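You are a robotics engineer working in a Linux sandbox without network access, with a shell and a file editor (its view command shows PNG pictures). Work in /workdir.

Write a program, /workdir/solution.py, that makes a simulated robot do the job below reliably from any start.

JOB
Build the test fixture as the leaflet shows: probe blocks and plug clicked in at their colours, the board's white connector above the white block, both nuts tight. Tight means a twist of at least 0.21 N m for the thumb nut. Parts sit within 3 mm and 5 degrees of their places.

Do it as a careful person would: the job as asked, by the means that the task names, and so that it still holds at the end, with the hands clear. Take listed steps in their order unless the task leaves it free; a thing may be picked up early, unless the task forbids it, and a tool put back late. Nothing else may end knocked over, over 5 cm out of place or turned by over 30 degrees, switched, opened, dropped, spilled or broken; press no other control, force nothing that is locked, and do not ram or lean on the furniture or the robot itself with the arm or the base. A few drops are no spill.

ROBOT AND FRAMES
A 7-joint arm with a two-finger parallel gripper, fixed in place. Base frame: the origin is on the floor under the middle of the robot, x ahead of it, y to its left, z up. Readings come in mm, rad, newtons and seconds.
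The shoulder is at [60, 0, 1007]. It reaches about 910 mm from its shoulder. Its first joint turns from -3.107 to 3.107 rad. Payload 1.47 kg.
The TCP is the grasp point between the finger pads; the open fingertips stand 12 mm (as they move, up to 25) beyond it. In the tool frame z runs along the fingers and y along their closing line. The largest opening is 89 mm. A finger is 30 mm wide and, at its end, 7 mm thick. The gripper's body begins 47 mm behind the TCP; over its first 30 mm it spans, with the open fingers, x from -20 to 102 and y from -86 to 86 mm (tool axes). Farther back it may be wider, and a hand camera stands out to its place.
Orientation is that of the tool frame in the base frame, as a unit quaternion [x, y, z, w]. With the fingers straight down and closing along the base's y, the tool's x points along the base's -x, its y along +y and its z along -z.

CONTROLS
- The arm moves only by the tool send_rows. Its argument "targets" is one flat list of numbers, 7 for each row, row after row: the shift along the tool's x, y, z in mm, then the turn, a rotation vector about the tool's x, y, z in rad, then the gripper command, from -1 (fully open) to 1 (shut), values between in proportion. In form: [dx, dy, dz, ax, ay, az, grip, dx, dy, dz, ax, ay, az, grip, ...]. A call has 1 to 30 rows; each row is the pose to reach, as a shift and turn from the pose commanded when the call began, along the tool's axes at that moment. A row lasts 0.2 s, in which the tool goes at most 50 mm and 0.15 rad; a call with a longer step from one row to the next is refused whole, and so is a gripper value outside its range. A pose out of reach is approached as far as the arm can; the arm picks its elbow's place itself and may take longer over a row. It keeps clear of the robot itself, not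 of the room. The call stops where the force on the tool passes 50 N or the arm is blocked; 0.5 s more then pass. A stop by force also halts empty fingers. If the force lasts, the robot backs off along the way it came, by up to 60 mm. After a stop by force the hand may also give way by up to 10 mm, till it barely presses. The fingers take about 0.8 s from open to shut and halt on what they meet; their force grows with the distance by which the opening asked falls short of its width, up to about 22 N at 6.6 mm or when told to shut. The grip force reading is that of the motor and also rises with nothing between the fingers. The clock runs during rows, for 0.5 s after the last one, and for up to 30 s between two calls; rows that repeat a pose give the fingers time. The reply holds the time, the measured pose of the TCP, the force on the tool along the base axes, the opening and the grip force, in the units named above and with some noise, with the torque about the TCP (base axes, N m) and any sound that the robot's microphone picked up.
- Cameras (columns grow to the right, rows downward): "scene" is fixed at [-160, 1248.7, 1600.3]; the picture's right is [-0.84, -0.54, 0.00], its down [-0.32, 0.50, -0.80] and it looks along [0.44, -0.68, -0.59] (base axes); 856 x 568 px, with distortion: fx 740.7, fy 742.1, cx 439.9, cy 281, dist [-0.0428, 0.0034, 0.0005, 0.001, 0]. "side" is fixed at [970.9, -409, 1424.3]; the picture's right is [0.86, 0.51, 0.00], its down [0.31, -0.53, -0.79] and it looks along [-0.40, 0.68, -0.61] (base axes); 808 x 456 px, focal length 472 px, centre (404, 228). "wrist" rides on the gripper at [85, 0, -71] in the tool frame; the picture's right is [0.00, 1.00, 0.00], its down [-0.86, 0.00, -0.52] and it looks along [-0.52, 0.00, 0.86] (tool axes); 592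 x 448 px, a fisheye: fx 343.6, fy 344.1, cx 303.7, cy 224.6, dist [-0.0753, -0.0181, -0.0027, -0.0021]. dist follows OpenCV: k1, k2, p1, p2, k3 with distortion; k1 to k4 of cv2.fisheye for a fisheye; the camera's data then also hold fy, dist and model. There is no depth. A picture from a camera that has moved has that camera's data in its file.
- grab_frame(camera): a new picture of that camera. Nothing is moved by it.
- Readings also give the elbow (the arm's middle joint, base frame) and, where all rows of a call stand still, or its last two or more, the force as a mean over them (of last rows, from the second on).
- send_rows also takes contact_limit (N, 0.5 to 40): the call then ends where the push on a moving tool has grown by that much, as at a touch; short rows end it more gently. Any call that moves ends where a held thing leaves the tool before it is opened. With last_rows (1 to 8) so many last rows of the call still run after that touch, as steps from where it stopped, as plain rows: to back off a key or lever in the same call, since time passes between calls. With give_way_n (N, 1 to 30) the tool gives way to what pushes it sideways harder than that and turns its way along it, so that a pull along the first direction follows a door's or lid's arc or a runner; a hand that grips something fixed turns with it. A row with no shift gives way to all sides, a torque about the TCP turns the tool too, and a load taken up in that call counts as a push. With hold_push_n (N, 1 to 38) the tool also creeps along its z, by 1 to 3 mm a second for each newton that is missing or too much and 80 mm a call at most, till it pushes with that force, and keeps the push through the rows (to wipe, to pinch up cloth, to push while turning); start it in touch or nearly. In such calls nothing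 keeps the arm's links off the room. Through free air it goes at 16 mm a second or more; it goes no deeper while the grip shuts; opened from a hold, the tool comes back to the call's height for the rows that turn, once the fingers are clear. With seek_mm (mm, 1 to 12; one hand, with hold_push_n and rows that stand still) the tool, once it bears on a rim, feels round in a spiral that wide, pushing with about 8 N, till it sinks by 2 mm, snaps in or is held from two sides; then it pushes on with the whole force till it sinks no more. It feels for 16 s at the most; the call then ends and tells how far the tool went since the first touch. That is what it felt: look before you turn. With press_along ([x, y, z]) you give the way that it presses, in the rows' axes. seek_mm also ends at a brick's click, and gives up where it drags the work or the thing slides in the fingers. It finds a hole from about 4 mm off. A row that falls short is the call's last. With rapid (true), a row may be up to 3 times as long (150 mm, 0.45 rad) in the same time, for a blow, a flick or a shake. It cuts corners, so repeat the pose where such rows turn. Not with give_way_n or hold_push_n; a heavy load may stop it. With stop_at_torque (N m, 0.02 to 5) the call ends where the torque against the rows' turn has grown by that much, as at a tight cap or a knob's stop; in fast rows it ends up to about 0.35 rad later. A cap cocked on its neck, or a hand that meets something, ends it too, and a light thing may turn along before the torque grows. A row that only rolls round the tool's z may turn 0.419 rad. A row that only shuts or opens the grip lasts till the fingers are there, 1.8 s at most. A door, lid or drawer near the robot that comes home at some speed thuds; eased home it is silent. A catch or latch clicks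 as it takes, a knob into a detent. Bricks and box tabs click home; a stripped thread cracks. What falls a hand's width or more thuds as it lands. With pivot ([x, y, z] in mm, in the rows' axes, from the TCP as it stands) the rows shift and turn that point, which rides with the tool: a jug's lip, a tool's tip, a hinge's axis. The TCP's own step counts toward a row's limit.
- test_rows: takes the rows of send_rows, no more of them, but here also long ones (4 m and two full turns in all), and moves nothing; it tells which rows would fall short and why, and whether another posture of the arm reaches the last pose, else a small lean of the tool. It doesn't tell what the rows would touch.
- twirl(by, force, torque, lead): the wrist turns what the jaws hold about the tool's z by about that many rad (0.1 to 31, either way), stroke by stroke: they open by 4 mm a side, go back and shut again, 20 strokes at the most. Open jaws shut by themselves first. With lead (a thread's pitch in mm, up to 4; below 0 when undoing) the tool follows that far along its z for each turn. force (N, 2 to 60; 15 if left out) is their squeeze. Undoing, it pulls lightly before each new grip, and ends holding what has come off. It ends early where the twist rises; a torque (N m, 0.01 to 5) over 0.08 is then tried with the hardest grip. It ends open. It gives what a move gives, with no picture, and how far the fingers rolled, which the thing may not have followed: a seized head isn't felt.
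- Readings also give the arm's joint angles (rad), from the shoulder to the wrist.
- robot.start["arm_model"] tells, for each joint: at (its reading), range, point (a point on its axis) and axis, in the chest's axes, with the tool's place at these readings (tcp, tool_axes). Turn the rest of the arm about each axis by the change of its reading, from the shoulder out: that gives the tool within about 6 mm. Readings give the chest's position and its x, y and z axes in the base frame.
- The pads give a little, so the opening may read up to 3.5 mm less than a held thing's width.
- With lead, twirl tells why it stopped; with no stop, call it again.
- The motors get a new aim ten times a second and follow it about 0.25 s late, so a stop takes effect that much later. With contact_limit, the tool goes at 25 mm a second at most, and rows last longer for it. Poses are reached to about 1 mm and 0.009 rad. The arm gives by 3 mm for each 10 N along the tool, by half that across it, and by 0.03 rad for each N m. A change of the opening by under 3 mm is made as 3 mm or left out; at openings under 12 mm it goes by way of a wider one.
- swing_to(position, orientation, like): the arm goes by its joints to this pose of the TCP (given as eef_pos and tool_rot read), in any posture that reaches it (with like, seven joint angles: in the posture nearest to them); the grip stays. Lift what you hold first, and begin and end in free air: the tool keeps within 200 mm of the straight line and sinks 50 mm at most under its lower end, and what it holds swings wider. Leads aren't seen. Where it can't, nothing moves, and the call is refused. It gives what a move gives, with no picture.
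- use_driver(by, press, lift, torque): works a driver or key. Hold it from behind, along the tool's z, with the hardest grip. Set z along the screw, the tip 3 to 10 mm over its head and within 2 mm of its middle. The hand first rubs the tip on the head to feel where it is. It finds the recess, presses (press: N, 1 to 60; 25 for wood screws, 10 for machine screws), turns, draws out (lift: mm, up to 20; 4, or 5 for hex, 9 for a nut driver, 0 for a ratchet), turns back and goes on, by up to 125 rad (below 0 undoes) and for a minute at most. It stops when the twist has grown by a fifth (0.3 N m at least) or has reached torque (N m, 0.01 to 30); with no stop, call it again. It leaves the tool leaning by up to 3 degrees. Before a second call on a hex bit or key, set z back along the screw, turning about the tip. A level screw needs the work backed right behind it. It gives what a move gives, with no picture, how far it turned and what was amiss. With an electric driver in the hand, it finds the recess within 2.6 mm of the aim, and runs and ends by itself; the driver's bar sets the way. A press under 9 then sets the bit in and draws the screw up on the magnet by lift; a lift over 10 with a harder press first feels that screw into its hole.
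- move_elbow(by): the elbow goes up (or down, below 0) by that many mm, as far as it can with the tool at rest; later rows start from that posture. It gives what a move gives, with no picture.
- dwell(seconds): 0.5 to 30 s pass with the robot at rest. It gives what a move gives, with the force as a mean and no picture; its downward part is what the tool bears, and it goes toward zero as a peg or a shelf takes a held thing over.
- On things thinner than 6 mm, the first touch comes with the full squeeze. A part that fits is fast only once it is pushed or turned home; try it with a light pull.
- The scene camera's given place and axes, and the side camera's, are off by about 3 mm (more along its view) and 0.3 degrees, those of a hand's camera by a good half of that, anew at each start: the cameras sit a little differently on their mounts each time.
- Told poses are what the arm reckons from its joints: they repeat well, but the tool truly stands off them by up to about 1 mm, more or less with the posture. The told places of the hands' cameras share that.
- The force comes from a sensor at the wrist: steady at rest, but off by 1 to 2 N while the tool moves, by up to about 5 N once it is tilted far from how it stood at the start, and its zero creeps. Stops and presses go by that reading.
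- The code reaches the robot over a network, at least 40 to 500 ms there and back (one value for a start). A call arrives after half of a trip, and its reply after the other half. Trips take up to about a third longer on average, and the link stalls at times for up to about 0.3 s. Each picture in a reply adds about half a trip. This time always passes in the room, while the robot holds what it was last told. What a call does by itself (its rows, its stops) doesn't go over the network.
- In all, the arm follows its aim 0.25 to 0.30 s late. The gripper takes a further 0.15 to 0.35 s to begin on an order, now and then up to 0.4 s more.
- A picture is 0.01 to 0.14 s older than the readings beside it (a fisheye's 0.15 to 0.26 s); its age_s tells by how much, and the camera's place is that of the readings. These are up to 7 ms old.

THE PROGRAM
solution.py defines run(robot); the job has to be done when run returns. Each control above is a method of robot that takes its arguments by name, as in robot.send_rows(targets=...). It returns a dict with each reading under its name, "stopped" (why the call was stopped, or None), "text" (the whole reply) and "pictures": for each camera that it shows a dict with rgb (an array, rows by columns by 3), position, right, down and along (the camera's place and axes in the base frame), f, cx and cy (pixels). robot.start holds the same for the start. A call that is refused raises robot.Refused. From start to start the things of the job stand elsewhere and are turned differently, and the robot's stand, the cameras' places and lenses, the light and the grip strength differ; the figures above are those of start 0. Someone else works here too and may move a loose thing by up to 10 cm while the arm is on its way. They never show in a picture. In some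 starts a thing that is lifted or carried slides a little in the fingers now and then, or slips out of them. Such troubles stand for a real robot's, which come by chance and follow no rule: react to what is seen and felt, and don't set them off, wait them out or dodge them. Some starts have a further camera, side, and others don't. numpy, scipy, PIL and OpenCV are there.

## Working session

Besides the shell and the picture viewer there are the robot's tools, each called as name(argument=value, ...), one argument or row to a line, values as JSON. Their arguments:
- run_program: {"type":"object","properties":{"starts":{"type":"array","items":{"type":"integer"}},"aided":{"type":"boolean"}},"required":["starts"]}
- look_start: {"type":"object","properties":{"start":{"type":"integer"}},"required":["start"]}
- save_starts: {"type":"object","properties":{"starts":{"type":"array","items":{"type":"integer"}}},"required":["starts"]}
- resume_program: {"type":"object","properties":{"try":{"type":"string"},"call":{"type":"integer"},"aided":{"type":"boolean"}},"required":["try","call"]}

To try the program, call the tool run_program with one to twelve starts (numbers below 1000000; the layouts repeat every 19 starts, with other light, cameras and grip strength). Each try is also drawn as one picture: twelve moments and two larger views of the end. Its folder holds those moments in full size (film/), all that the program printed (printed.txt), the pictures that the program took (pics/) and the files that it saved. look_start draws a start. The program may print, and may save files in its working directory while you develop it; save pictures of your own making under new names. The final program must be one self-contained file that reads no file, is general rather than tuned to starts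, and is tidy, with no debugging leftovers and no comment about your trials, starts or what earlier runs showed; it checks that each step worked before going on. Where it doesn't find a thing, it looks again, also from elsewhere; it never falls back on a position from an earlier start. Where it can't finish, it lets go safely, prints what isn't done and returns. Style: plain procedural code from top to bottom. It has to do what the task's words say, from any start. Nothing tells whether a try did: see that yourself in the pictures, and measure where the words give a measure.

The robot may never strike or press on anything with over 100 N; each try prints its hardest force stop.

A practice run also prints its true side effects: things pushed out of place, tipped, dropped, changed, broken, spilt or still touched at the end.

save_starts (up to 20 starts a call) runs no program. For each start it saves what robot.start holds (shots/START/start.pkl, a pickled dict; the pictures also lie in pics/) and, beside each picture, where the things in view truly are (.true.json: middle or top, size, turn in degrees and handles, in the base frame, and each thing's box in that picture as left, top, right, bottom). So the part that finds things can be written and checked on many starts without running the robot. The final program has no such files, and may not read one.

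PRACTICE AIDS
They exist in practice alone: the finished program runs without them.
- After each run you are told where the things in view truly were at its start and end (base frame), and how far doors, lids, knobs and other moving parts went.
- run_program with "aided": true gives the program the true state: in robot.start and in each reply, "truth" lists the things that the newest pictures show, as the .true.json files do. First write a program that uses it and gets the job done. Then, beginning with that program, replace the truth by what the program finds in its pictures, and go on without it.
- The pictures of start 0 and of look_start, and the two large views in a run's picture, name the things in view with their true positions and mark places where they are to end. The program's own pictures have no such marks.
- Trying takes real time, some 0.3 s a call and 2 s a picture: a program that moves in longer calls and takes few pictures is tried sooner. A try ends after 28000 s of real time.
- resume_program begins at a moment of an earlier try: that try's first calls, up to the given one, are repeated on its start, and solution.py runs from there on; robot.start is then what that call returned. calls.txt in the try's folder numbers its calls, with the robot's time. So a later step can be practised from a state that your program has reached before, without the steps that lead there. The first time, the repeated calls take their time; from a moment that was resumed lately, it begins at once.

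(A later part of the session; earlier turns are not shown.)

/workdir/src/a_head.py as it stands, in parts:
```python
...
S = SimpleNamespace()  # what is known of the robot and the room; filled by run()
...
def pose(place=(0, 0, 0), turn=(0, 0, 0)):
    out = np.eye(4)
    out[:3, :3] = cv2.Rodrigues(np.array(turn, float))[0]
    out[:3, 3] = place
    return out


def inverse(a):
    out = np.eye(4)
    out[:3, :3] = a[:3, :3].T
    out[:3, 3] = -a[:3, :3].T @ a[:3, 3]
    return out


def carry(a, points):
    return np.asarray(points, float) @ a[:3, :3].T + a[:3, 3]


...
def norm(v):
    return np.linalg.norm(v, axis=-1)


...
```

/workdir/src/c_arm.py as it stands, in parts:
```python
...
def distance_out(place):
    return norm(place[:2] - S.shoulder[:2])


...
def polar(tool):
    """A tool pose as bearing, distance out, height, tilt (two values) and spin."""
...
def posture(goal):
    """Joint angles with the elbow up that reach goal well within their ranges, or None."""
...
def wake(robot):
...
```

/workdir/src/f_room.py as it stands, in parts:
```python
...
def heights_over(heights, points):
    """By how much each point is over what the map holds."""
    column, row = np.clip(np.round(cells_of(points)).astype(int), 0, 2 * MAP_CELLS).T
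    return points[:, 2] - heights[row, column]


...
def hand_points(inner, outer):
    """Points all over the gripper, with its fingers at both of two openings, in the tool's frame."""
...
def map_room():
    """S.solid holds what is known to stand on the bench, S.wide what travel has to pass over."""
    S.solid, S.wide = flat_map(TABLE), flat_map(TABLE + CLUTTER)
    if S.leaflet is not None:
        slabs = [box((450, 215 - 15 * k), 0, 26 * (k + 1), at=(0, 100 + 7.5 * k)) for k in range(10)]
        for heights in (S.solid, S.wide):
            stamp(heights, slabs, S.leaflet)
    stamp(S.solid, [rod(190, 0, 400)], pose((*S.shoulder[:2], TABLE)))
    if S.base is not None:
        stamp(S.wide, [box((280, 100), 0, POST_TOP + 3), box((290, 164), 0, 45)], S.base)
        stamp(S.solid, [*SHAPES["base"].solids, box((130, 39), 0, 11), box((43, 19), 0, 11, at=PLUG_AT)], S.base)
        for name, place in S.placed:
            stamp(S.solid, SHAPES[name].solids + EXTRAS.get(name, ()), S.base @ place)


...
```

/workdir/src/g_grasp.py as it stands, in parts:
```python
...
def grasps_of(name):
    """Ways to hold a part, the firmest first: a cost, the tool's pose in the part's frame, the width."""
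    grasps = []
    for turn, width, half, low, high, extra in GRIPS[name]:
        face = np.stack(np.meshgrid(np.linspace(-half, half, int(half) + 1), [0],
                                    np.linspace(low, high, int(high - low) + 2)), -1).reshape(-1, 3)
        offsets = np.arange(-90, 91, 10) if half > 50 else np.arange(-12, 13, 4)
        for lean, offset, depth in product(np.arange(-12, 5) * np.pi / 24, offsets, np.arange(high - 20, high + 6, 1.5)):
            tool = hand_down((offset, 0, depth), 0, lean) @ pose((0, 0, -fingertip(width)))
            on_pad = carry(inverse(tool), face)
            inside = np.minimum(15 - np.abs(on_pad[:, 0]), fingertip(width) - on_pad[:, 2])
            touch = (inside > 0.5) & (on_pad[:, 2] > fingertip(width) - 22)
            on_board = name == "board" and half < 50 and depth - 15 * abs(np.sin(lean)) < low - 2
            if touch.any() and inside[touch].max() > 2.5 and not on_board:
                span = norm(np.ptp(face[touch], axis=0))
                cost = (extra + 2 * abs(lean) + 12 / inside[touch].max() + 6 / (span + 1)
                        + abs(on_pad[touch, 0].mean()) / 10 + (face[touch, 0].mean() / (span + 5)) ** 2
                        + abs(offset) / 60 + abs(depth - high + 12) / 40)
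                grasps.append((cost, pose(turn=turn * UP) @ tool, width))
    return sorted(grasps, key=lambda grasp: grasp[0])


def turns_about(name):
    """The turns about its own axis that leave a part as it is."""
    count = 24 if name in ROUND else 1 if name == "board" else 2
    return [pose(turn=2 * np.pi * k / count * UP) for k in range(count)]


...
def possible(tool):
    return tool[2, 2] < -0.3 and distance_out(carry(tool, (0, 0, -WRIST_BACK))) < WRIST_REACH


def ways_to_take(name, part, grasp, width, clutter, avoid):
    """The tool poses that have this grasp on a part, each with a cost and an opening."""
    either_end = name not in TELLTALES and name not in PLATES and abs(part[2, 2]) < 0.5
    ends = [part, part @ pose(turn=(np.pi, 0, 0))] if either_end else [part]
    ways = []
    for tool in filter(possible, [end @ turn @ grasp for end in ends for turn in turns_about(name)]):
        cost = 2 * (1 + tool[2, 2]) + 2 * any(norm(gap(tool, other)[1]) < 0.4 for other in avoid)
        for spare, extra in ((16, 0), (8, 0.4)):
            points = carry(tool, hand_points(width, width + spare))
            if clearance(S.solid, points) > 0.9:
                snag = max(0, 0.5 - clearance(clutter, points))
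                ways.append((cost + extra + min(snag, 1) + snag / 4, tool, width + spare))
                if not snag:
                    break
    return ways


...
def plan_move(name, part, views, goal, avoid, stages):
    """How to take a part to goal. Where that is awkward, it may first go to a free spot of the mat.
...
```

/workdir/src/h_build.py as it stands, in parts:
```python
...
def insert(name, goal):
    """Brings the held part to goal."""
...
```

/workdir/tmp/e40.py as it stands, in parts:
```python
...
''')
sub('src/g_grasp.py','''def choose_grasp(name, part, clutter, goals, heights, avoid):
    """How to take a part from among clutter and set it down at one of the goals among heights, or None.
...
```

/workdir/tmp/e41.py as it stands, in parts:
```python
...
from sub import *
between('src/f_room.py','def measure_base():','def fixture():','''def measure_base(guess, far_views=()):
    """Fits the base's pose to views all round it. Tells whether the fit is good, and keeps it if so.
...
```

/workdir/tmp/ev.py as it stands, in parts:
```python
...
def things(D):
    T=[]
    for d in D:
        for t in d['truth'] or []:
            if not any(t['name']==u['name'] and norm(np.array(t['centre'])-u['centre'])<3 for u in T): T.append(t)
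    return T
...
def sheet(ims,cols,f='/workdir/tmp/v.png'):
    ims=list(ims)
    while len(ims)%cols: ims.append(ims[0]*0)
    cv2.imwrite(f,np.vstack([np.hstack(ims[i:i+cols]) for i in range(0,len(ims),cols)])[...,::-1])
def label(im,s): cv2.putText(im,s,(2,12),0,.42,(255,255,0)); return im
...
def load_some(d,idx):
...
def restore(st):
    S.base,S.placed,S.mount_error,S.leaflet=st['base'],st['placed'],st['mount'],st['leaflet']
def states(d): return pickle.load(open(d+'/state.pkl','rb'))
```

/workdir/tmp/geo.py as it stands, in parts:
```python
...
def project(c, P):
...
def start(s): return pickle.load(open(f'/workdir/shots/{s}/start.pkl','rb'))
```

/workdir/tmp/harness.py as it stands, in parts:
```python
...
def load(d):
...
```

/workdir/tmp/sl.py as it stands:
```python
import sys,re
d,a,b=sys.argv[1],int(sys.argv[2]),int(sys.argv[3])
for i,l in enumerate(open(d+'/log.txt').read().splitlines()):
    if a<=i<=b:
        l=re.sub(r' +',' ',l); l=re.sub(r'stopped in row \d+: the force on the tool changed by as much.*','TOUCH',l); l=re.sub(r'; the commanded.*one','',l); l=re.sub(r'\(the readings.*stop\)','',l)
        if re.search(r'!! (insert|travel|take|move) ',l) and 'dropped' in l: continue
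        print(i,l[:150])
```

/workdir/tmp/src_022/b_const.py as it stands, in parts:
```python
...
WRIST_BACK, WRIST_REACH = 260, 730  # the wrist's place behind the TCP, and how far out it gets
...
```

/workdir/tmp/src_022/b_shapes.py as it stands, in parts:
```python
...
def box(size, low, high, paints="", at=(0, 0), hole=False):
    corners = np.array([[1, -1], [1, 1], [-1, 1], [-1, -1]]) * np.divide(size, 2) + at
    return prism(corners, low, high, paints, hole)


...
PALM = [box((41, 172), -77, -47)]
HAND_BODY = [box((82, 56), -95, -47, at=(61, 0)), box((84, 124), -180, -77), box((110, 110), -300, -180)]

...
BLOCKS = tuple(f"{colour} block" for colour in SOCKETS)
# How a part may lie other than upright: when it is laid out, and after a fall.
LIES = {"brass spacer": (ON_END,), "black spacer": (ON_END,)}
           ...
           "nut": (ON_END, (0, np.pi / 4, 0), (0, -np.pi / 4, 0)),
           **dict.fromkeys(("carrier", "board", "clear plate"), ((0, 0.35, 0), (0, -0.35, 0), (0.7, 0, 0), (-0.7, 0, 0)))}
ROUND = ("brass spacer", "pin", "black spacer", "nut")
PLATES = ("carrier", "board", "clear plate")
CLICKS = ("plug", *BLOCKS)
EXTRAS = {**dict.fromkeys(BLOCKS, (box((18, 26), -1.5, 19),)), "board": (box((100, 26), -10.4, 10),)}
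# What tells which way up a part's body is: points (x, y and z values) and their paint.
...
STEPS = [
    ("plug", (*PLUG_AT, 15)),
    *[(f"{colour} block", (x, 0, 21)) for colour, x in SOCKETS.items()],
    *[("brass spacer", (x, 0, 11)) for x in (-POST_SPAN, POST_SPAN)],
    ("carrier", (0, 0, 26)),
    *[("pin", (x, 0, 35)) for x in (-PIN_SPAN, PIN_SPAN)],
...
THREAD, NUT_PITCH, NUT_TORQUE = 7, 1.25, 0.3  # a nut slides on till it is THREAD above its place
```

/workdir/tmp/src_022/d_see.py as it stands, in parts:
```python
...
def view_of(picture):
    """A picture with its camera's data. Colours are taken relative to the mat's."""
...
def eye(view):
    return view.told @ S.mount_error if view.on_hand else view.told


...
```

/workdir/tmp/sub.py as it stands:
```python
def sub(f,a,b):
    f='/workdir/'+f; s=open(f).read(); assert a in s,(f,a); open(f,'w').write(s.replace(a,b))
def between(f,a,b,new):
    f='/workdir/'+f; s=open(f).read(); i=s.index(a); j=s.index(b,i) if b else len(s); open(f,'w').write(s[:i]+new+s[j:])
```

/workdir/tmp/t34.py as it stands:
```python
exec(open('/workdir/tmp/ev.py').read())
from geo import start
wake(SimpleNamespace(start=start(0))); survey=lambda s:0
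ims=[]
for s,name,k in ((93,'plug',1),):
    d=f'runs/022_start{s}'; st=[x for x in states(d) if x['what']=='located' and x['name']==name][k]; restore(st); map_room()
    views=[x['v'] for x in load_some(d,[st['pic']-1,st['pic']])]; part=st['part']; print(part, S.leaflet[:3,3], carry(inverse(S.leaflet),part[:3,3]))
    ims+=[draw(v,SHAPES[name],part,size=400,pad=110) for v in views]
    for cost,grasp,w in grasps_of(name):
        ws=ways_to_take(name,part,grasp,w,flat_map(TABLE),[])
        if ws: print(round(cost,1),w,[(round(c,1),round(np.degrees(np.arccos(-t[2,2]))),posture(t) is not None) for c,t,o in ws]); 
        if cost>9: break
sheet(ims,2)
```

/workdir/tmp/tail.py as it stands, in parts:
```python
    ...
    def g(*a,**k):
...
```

View /workdir/tmp/v.png

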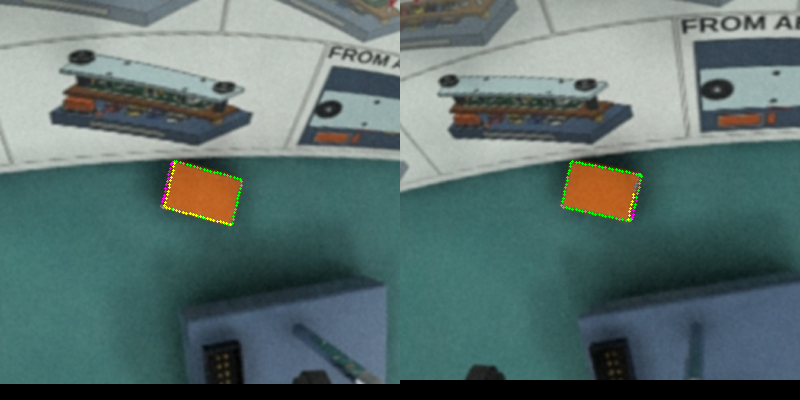

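```bash
cd /workdir; cat >> tmp/t34.py <<'E'
out=[]
for cost,grasp,w in grasps_of(name):
    for end in (part,part@pose(turn=(np.pi,0,0))):
        for t in turns_about(name):
            tool=end@t@grasp
            if tool[2,2]<-0.3 and w==38:
                P=carry(tool,hand_points(w,w+8)); h=heights_over(S.solid,P); k=h.argmin()
                out.append((round(float(h[k]),1),round(cost,1),possible(tool),posture(tool) is not None if h[k]>0 else None,round(np.degrees(np.arccos(min(1,-tool[2,2])))),hand_points(w,w+8)[k].round(),polar(tool)[5].round(1),distance_out(carry(tool,(0,0,-WRIST_BACK))).round()))
out.sort(key=lambda o:-o[0])
for o in out[:8]: print(o)
print(distance_out(part[:3,3]))
E
python tmp/t34.py | tail -9
```

```text
(-14.8, np.float64(7.5), np.True_, None, 0, array([-15.,  26.,  24.]), np.float64(2.9), np.float64(691.0))
(-14.8, np.float64(7.7), np.True_, None, 0, array([-15.,  26.,  24.]), np.float64(2.9), np.float64(689.0))
(-14.8, np.float64(7.8), np.True_, None, 0, array([-15.,  26.,  24.]), np.float64(2.9), np.float64(688.0))
(-14.8, np.float64(7.9), np.True_, None, 0, array([-15.,  26.,  24.]), np.float64(2.9), np.float64(686.0))
(-14.8, np.float64(8.0), np.True_, None, 0, array([-15.,  26.,  24.]), np.float64(2.9), np.float64(685.0))
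(-14.8, np.float64(8.2), np.True_, None, 0, array([-15.,  26.,  24.]), np.float64(2.9), np.float64(683.0))
(-16.4, np.float64(8.3), np.True_, None, 0, array([ 42., -62., -77.]), np.float64(2.9), np.float64(682.0))
(-16.4, np.float64(8.5), np.True_, None, 0, array([ 42., -62., -77.]), np.float64(2.9), np.float64(681.0))
691.1723392569419
```

```bash
cd /workdir; cat > tmp/e42.py <<'E'
import sys; sys.path.insert(0,'/workdir/tmp')
from sub import *
sub('src/f_room.py',"slabs = [box((450, 215 - 15 * k), 0, 26 * (k + 1), at=(0, 100 + 7.5 * k)) for k in range(10)]","slabs = [box((450, 210 - 7.5 * k), 0, 13 * (k + 1), at=(0, 102 + 3.75 * k)) for k in range(20)]")
sub('src/g_grasp.py',"snag / 4","snag / 2")
E
python tmp/e42.py; python tmp/t33.py | grep -A1 '^9[13]'; python tmp/mk.py; python tmp/lint.py
```

```text
93 plug no way to grip the plug was found 16
91 pin [387.65 560.28 746.87] stage 1 cost 9.1 w 14/30 tip [ 8.  0. -3.] take tilt 60 set tilt 30 t 10
81 white block no way to grip the white block was found 17
1499 lines
unused []
long [210, 1073]
```

```bash
cd /workdir; python tmp/sl.py runs/022_start91 172 260 | grep 'plan cost\|feel' | cut -c1-100 | head -12; cat > tmp/t35.py <<'E'
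exec(open('/workdir/tmp/ev.py').read())
d='runs/022_start91'; st=[x for x in states(d) if x['what']=='hover' and x['name']=='pin'][1]; restore(st)
x=load_some(d,[st['pic']])[0]; print(x['r']); print(S.tool, st['part'][:3,3]); print([(t['name'],t['centre'],t['size'],t['yaw']) for t in things(load_some(d,lambda k,m:st['pic']-14<k<=st['pic'])) if norm(np.array(t['centre'][:2])-st['part'][:2,3])<330])
cv2.imwrite('tmp/v.png',x['c']['rgb'][...,::-1])
E
python tmp/t35.py
```

```text
176 [747 1103s] plan cost 11.1 w 14/30 tip [ 8. 0. -3.] lean 30 spin -0.1 t 3.3
178 [759 1125s] feel left 5.0 F [1. 1.1 0.1] w 29.9 TOUCH
185 [801 1181s] plan cost 11.1 w 14/30 tip [ 8. 0. -3.] lean 30 spin -0.1 t 3.4
187 [813 1203s] feel left 6.2 F [ 0.3 1. -0.6] w 29.7 TOUCH
194 [855 1259s] plan cost 11.7 w 14/30 tip [ 8. 0. -3.] lean 30 spin -0.1 t 3.7
196 [867 1282s] feel left 4.7 F [1. 0.7 0.4] w 30.4 TOUCH
203 [910 1341s] plan cost 11.1 w 14/30 tip [ 8. 0. -3.] lean 30 spin -0.1 t 5.1
205 [921 1364s] feel left 5.6 F [1.1 0.6 0.2] w 29.9 TOUCH
212 [965 1424s] plan cost 11.1 w 14/30 tip [ 8. 0. -3.] lean 30 spin -0.1 t 5.4
214 [976 1448s] feel left 4.7 F [ 0.9 1. -1.4] w 29.7 TOUCH
221 [1019 1506s] plan cost 11.1 w 14/30 tip [ 8. 0. -3.] lean 30 spin -0.1 t 5.3
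223 [1031 1530s] feel left 2.8 F [0.9 0.6 4.3] w 29.7 
{'time_s': 1040.0, 'eef_pos': [376.6, 543.8, 811.4], 'tool_rot': [0.77, 0.398, 0.442, -0.23], 'width': 88.8, 'joint angles': [0.799, 0.777, 0.379, 2.187, 0.302, -0.887, -0.363]}
[[  0.29   0.82   0.5  376.6 ]
 [  0.41  -0.58   0.71 543.8 ]
 [  0.86  -0.    -0.5  811.4 ]
 [  0.     0.     0.     1.  ]] [387.81 559.99 746.85]
[('fixture base', [478.0, 386.0, 805.0], [250.0, 124.0, 130.0], 19.0), ('brown carrier plate', [478.0, 386.0, 798.0], [244.0, 56.0, 8.0], -161.0), ('clear pressure plate', [395.0, 751.0, 757.0], [244.0, 56.0, 34.0], -95.0), ('short brass spacer', [375.0, 351.0, 783.0], [18.0, 18.0, 22.0], 90.0), ('long black spacer', [298.0, 441.0, 760.0], [18.0, 18.0, 40.0], -46.0), ('locating pin', [389.0, 560.0, 747.0], [14.0, 14.0, 25.0], 144.0), ('short brass spacer', [580.0, 421.0, 783.0], [18.0, 18.0, 22.0], 102.0), ('long black spacer', [182.0, 547.0, 760.0], [18.0, 18.0, 40.0], 151.0), ('locating pin', [401.0, 360.0, 807.0], [14.0, 14.0, 25.0], -134.0), ('red probe block', [430.0, 370.0, 793.0], [24.0, 34.0, 38.0], 19.0), ('yellow probe block', [462.0, 381.0, 793.0], [24.0, 34.0, 38.0], 19.0), ('blue probe block', [494.0, 392.0, 793.0], [24.0, 34.0, 38.0], 19.0), ('white probe block', [526.0, 403.0, 793.0], [24.0, 34.0, 38.0], -161.0), ('orange coding plug', [409.0, 314.0, 787.0], [38.0, 14.0, 26.0], -160.0)]
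```

View /workdir/tmp/v.png

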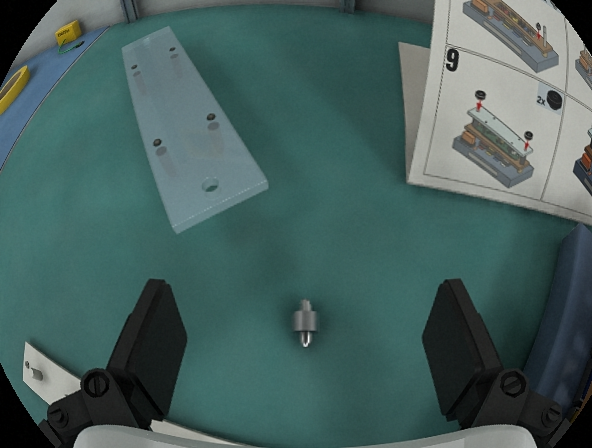

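```bash
cd /workdir; cat > tmp/t36.py <<'E'
exec(open('/workdir/tmp/ev.py').read())
from geo import start
ims=[]
for k in (0,3,5,8):
  st=start(k); wake(SimpleNamespace(start=st)); S.mat_tint=np.array([4.6,-.46,-.05])
  for cam in ('scene','side'):
    if cam not in st['pictures']: continue
    v=view_of(st['pictures'][cam]); c=project(v,carry(S.tool,[[0,0,-120]]))[0]
    if not (60<c[0]<v.image.shape[1]-60 and 40<c[1]<v.image.shape[0]-60): continue
    h=int(200*v.focal[0]/norm(eye(v)[:3,3]-S.tool[:3,3])); lo=(c-h).astype(int); sc=200/h
    im=cv2.warpAffine(st['pictures'][cam]['rgb'],np.array([[sc,0,-lo[0]*sc],[0,sc,-lo[1]*sc]]),(400,400),flags=cv2.INTER_CUBIC)
    for z,r in ((-77,42),(-115,42),(-140,42),(-180,55),(-240,55)):
        a=np.linspace(0,2*np.pi,40); P=carry(S.tool,np.c_[r*np.cos(a),r*np.sin(a),a*0+z]); uv=(project(v,P)-lo)*sc
        for p in uv: cv2.circle(im,tuple(p.astype(int)),1,(255,0,255),-1)
    ims.append(label(im,f'{k} {cam}'))
sheet(ims[:3],3)
E
python tmp/t36.py
```

```text
(no output)
```

View /workdir/tmp/v.png

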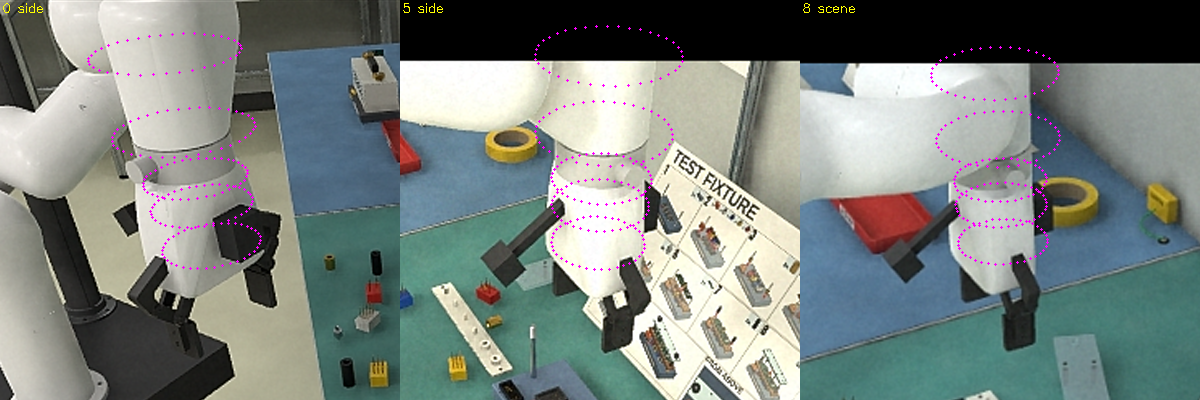

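```bash
cd /workdir; cat > tmp/e43.py <<'E'
import sys; sys.path.insert(0,'/workdir/tmp')
from sub import *
sub('src/b_shapes.py',"HAND_BODY = [box((82, 56), -95, -47, at=(61, 0)), box((84, 124), -180, -77), box((110, 110), -300, -180)]","""HAND_BODY = [box((82, 56), -95, -47, at=(61, 0)), box((84, 124), -140, -77), box((16, 56), -140, -80, at=(-49, 0)),
             box((114, 124), -300, -140)]""")
sub('src/b_shapes.py','''           **dict.fromkeys(("carrier", "board", "clear plate"), ((0, 0.35, 0), (0, -0.35, 0), (0.7, 0, 0), (-0.7, 0, 0)))}
ROUND = ("brass spacer", "pin", "black spacer", "nut")
PLATES = ("carrier", "board", "clear plate")
CLICKS = ("plug", *BLOCKS)
''','''           **dict.fromkeys(PLATES, ((0, 0.35, 0), (0, -0.35, 0), (0.7, 0, 0), (-0.7, 0, 0)))}
''')
sub('src/b_shapes.py','''# How a part may lie''','''ROUND = ("brass spacer", "pin", "black spacer", "nut")
PLATES = ("carrier", "board", "clear plate")
CLICKS = ("plug", *BLOCKS)
# How a part may lie''')
sub('src/g_grasp.py','''        for lean, offset, depth in product(np.arange(-12, 5) * np.pi / 24, offsets, np.arange(high - 20, high + 6, 1.5)):''','''        depths = np.arange(high - 20, high + 6, 1.5)
        for lean, offset, depth in product(np.arange(-12, 5) * np.pi / 24, offsets, depths):''')
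E
python tmp/e43.py; python tmp/t33.py; python tmp/mk.py; python tmp/lint.py
```

```text
88 yellow block [362.42 466.38 752.17] stage 1 cost 9.4 w 34/42 tip [12.  0. -5.] take tilt 60 set tilt 30 t 17
87 yellow block [491.15 189.66 793.25] stage 1 cost 4.4 w 34/50 tip [-8.  0. -8.] take tilt 39 set tilt 38 t 11
90 black spacer [ 640.07 -335.18  748.71] stage 2 cost 5.7 w 18/34 tip [4. 0. 6.] take tilt 7 set tilt 8 t 18
     then stage 0 cost 5.7 w 18/34 tip [-0.  0.  9.] take tilt 30 set tilt 60 t 6
92 black spacer [667.11 252.46 748.72] stage 2 cost 5.7 w 18/34 tip [4. 0. 6.] take tilt 8 set tilt 8 t 17
     then stage 0 cost 5.9 w 18/34 tip [-0.  0.  9.] take tilt 30 set tilt 60 t 7
93 plug no way to grip the plug was found 18
91 pin [387.65 560.28 746.87] stage 2 cost 7.1 w 14/30 tip [4. 0. 0.] take tilt 0 set tilt 0 t 11
     then stage 1 cost 7.6 w 14/30 tip [ 8.  -0.  -4.5] take tilt 68 set tilt 23 t 10
81 white block no way to grip the white block was found 19
81 brass spacer [ 315.99 -109.31  750.96] stage 0 cost 2.8 w 18/34 tip [ 0.   0.  -1.5] take tilt 23 set tilt 23 t 1
81 red block [520.97 129.56 752.2 ] stage 1 cost 7.1 w 34/50 tip [-8.   0.  -3.5] take tilt 30 set tilt 60 t 14
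94 red block [424.87 114.89 757.2 ] stage 1 cost 5.7 w 24/40 tip [-0.  -8.  -6.5] take tilt 45 set tilt 45 t 13
1501 lines
unused []
long []
```

```bash
cd /workdir; cat > tmp/t12.py <<'E'
exec(open('/workdir/tmp/ev.py').read())
from geo import start
wake(SimpleNamespace(start=start(0))); survey=lambda s:0
for d in sys.argv[1:]:
    meta=pickle.load(open(d+'/meta.pkl','rb')); idx=[i for i,m in enumerate(meta) if m['tag']=='survey' and m['cam']=='wrist']
    S.survey=[x['v'] for x in load_some(d,[i for i in idx if i<20])]; out=[]
    for st in [x for x in states(d) if x['what']=='located']:
        restore(st); map_room(); name=st['name']; views=[x['v'] for x in load_some(d,[st['pic']-1,st['pic']])]
        goal=S.base@pose(STEPS[len(S.placed)][1])@pose((0,0,THREAD*(name=='nut')))
        try:
            p,stage=plan_move(name,st['part'],views,goal,[],2); g=inverse(p.held)
            out.append(f"{name[:7]}{'L'*int(abs(st['part'][2,2])<.5)} {p.cost:.1f}/{np.degrees(np.arccos(min(1,-g[2,2]))):.0f}"+f' STAGE{stage}'*bool(stage))
        except Trouble as t: out.append(name+' NONE')
    print(d[-2:],', '.join(out))
E
python tmp/t12.py runs/019_start{77,83,85,89,95} runs/016_start4[36]
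```

```text
77 plug 1.3/0, red blo 2.9/0, yellow  2.9/0, blue bl 2.3/0, white b 2.3/0, brass s 2.9/23, brass s 2.8/23, carrier 2.5/0, pin 2.3/0, pin 2.3/0, board 2.1/8, black s 1.3/0, black s 1.3/0, clear p 1.2/0, nut 1.5/0
83 plug 1.7/8, red blo 2.4/0, yellow  2.3/0, blue bl 2.4/0, white b 2.4/0, brass s 2.8/23, brass s 2.9/23, carrier 1.4/0, pin 2.4/0, pin 2.5/0, board 3.5/38, black s 1.3/0, black s 1.3/0, clear p 1.4/8, clear p 1.1/0, nut 1.5/0, nut 1.5/0
85 plug 2.0/15, red blo 2.3/0, yellow  2.4/0, blue bl 2.3/0, white b 2.4/0, brass s 2.9/23, brass s 2.9/23, carrier 1.7/0, pin 2.4/0, pin 2.4/0, board 2.8/15, black s 1.3/0, black s 1.3/0, clear p 1.8/15, nut 1.5/0, nut 1.5/0
89 plug 1.3/0, red blo 2.2/0, yellow  2.3/0, blue bl 3.2/0, white b 3.2/0, brass s 2.8/23, brass s 2.8/23, carrier 1.6/0, pin 2.3/0, pin 2.4/0, board 1.8/0, black s 1.3/0, black s 1.3/0, clear p 1.1/0, nut 1.5/0, nut 1.5/0
95 plug 1.4/0, red blo 2.3/0, yellow  2.3/0, blue bl 2.4/0, white b 2.4/0, brass s 2.9/23, brass s 2.9/23, carrier 1.4/0, pin 2.4/0, pin 3.3/8, board 2.5/15, black s 1.3/0, black s 1.8/8, clear p 2.1/23, nut 1.5/0, nut 2.5/15
43 plug 2.0/0, red blo 2.3/0, yellow  2.3/0, blue bl 2.4/0, white b 2.4/0, brass s 2.8/23, brass sL 6.3/60, carrier 1.7/0, carrier 1.7/0, pin 2.4/0, pin 2.4/0, board 1.7/0, black s 1.3/0, black s 1.3/0, clear p 1.8/8, nut 1.5/0, nut 1.5/0
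46 plug 1.3/0, red blo 2.4/0, yellow  2.4/0, blue bl 2.3/0, white b 2.3/0, brass s 2.8/23, brass s 2.8/23, carrier 4.2/0, pin 2.3/0, pin 2.4/0, board 1.8/0, black s 1.3/0, black sL 5.8/60, clear p 1.2/0, nut 1.5/0, nut 1.5/0
```

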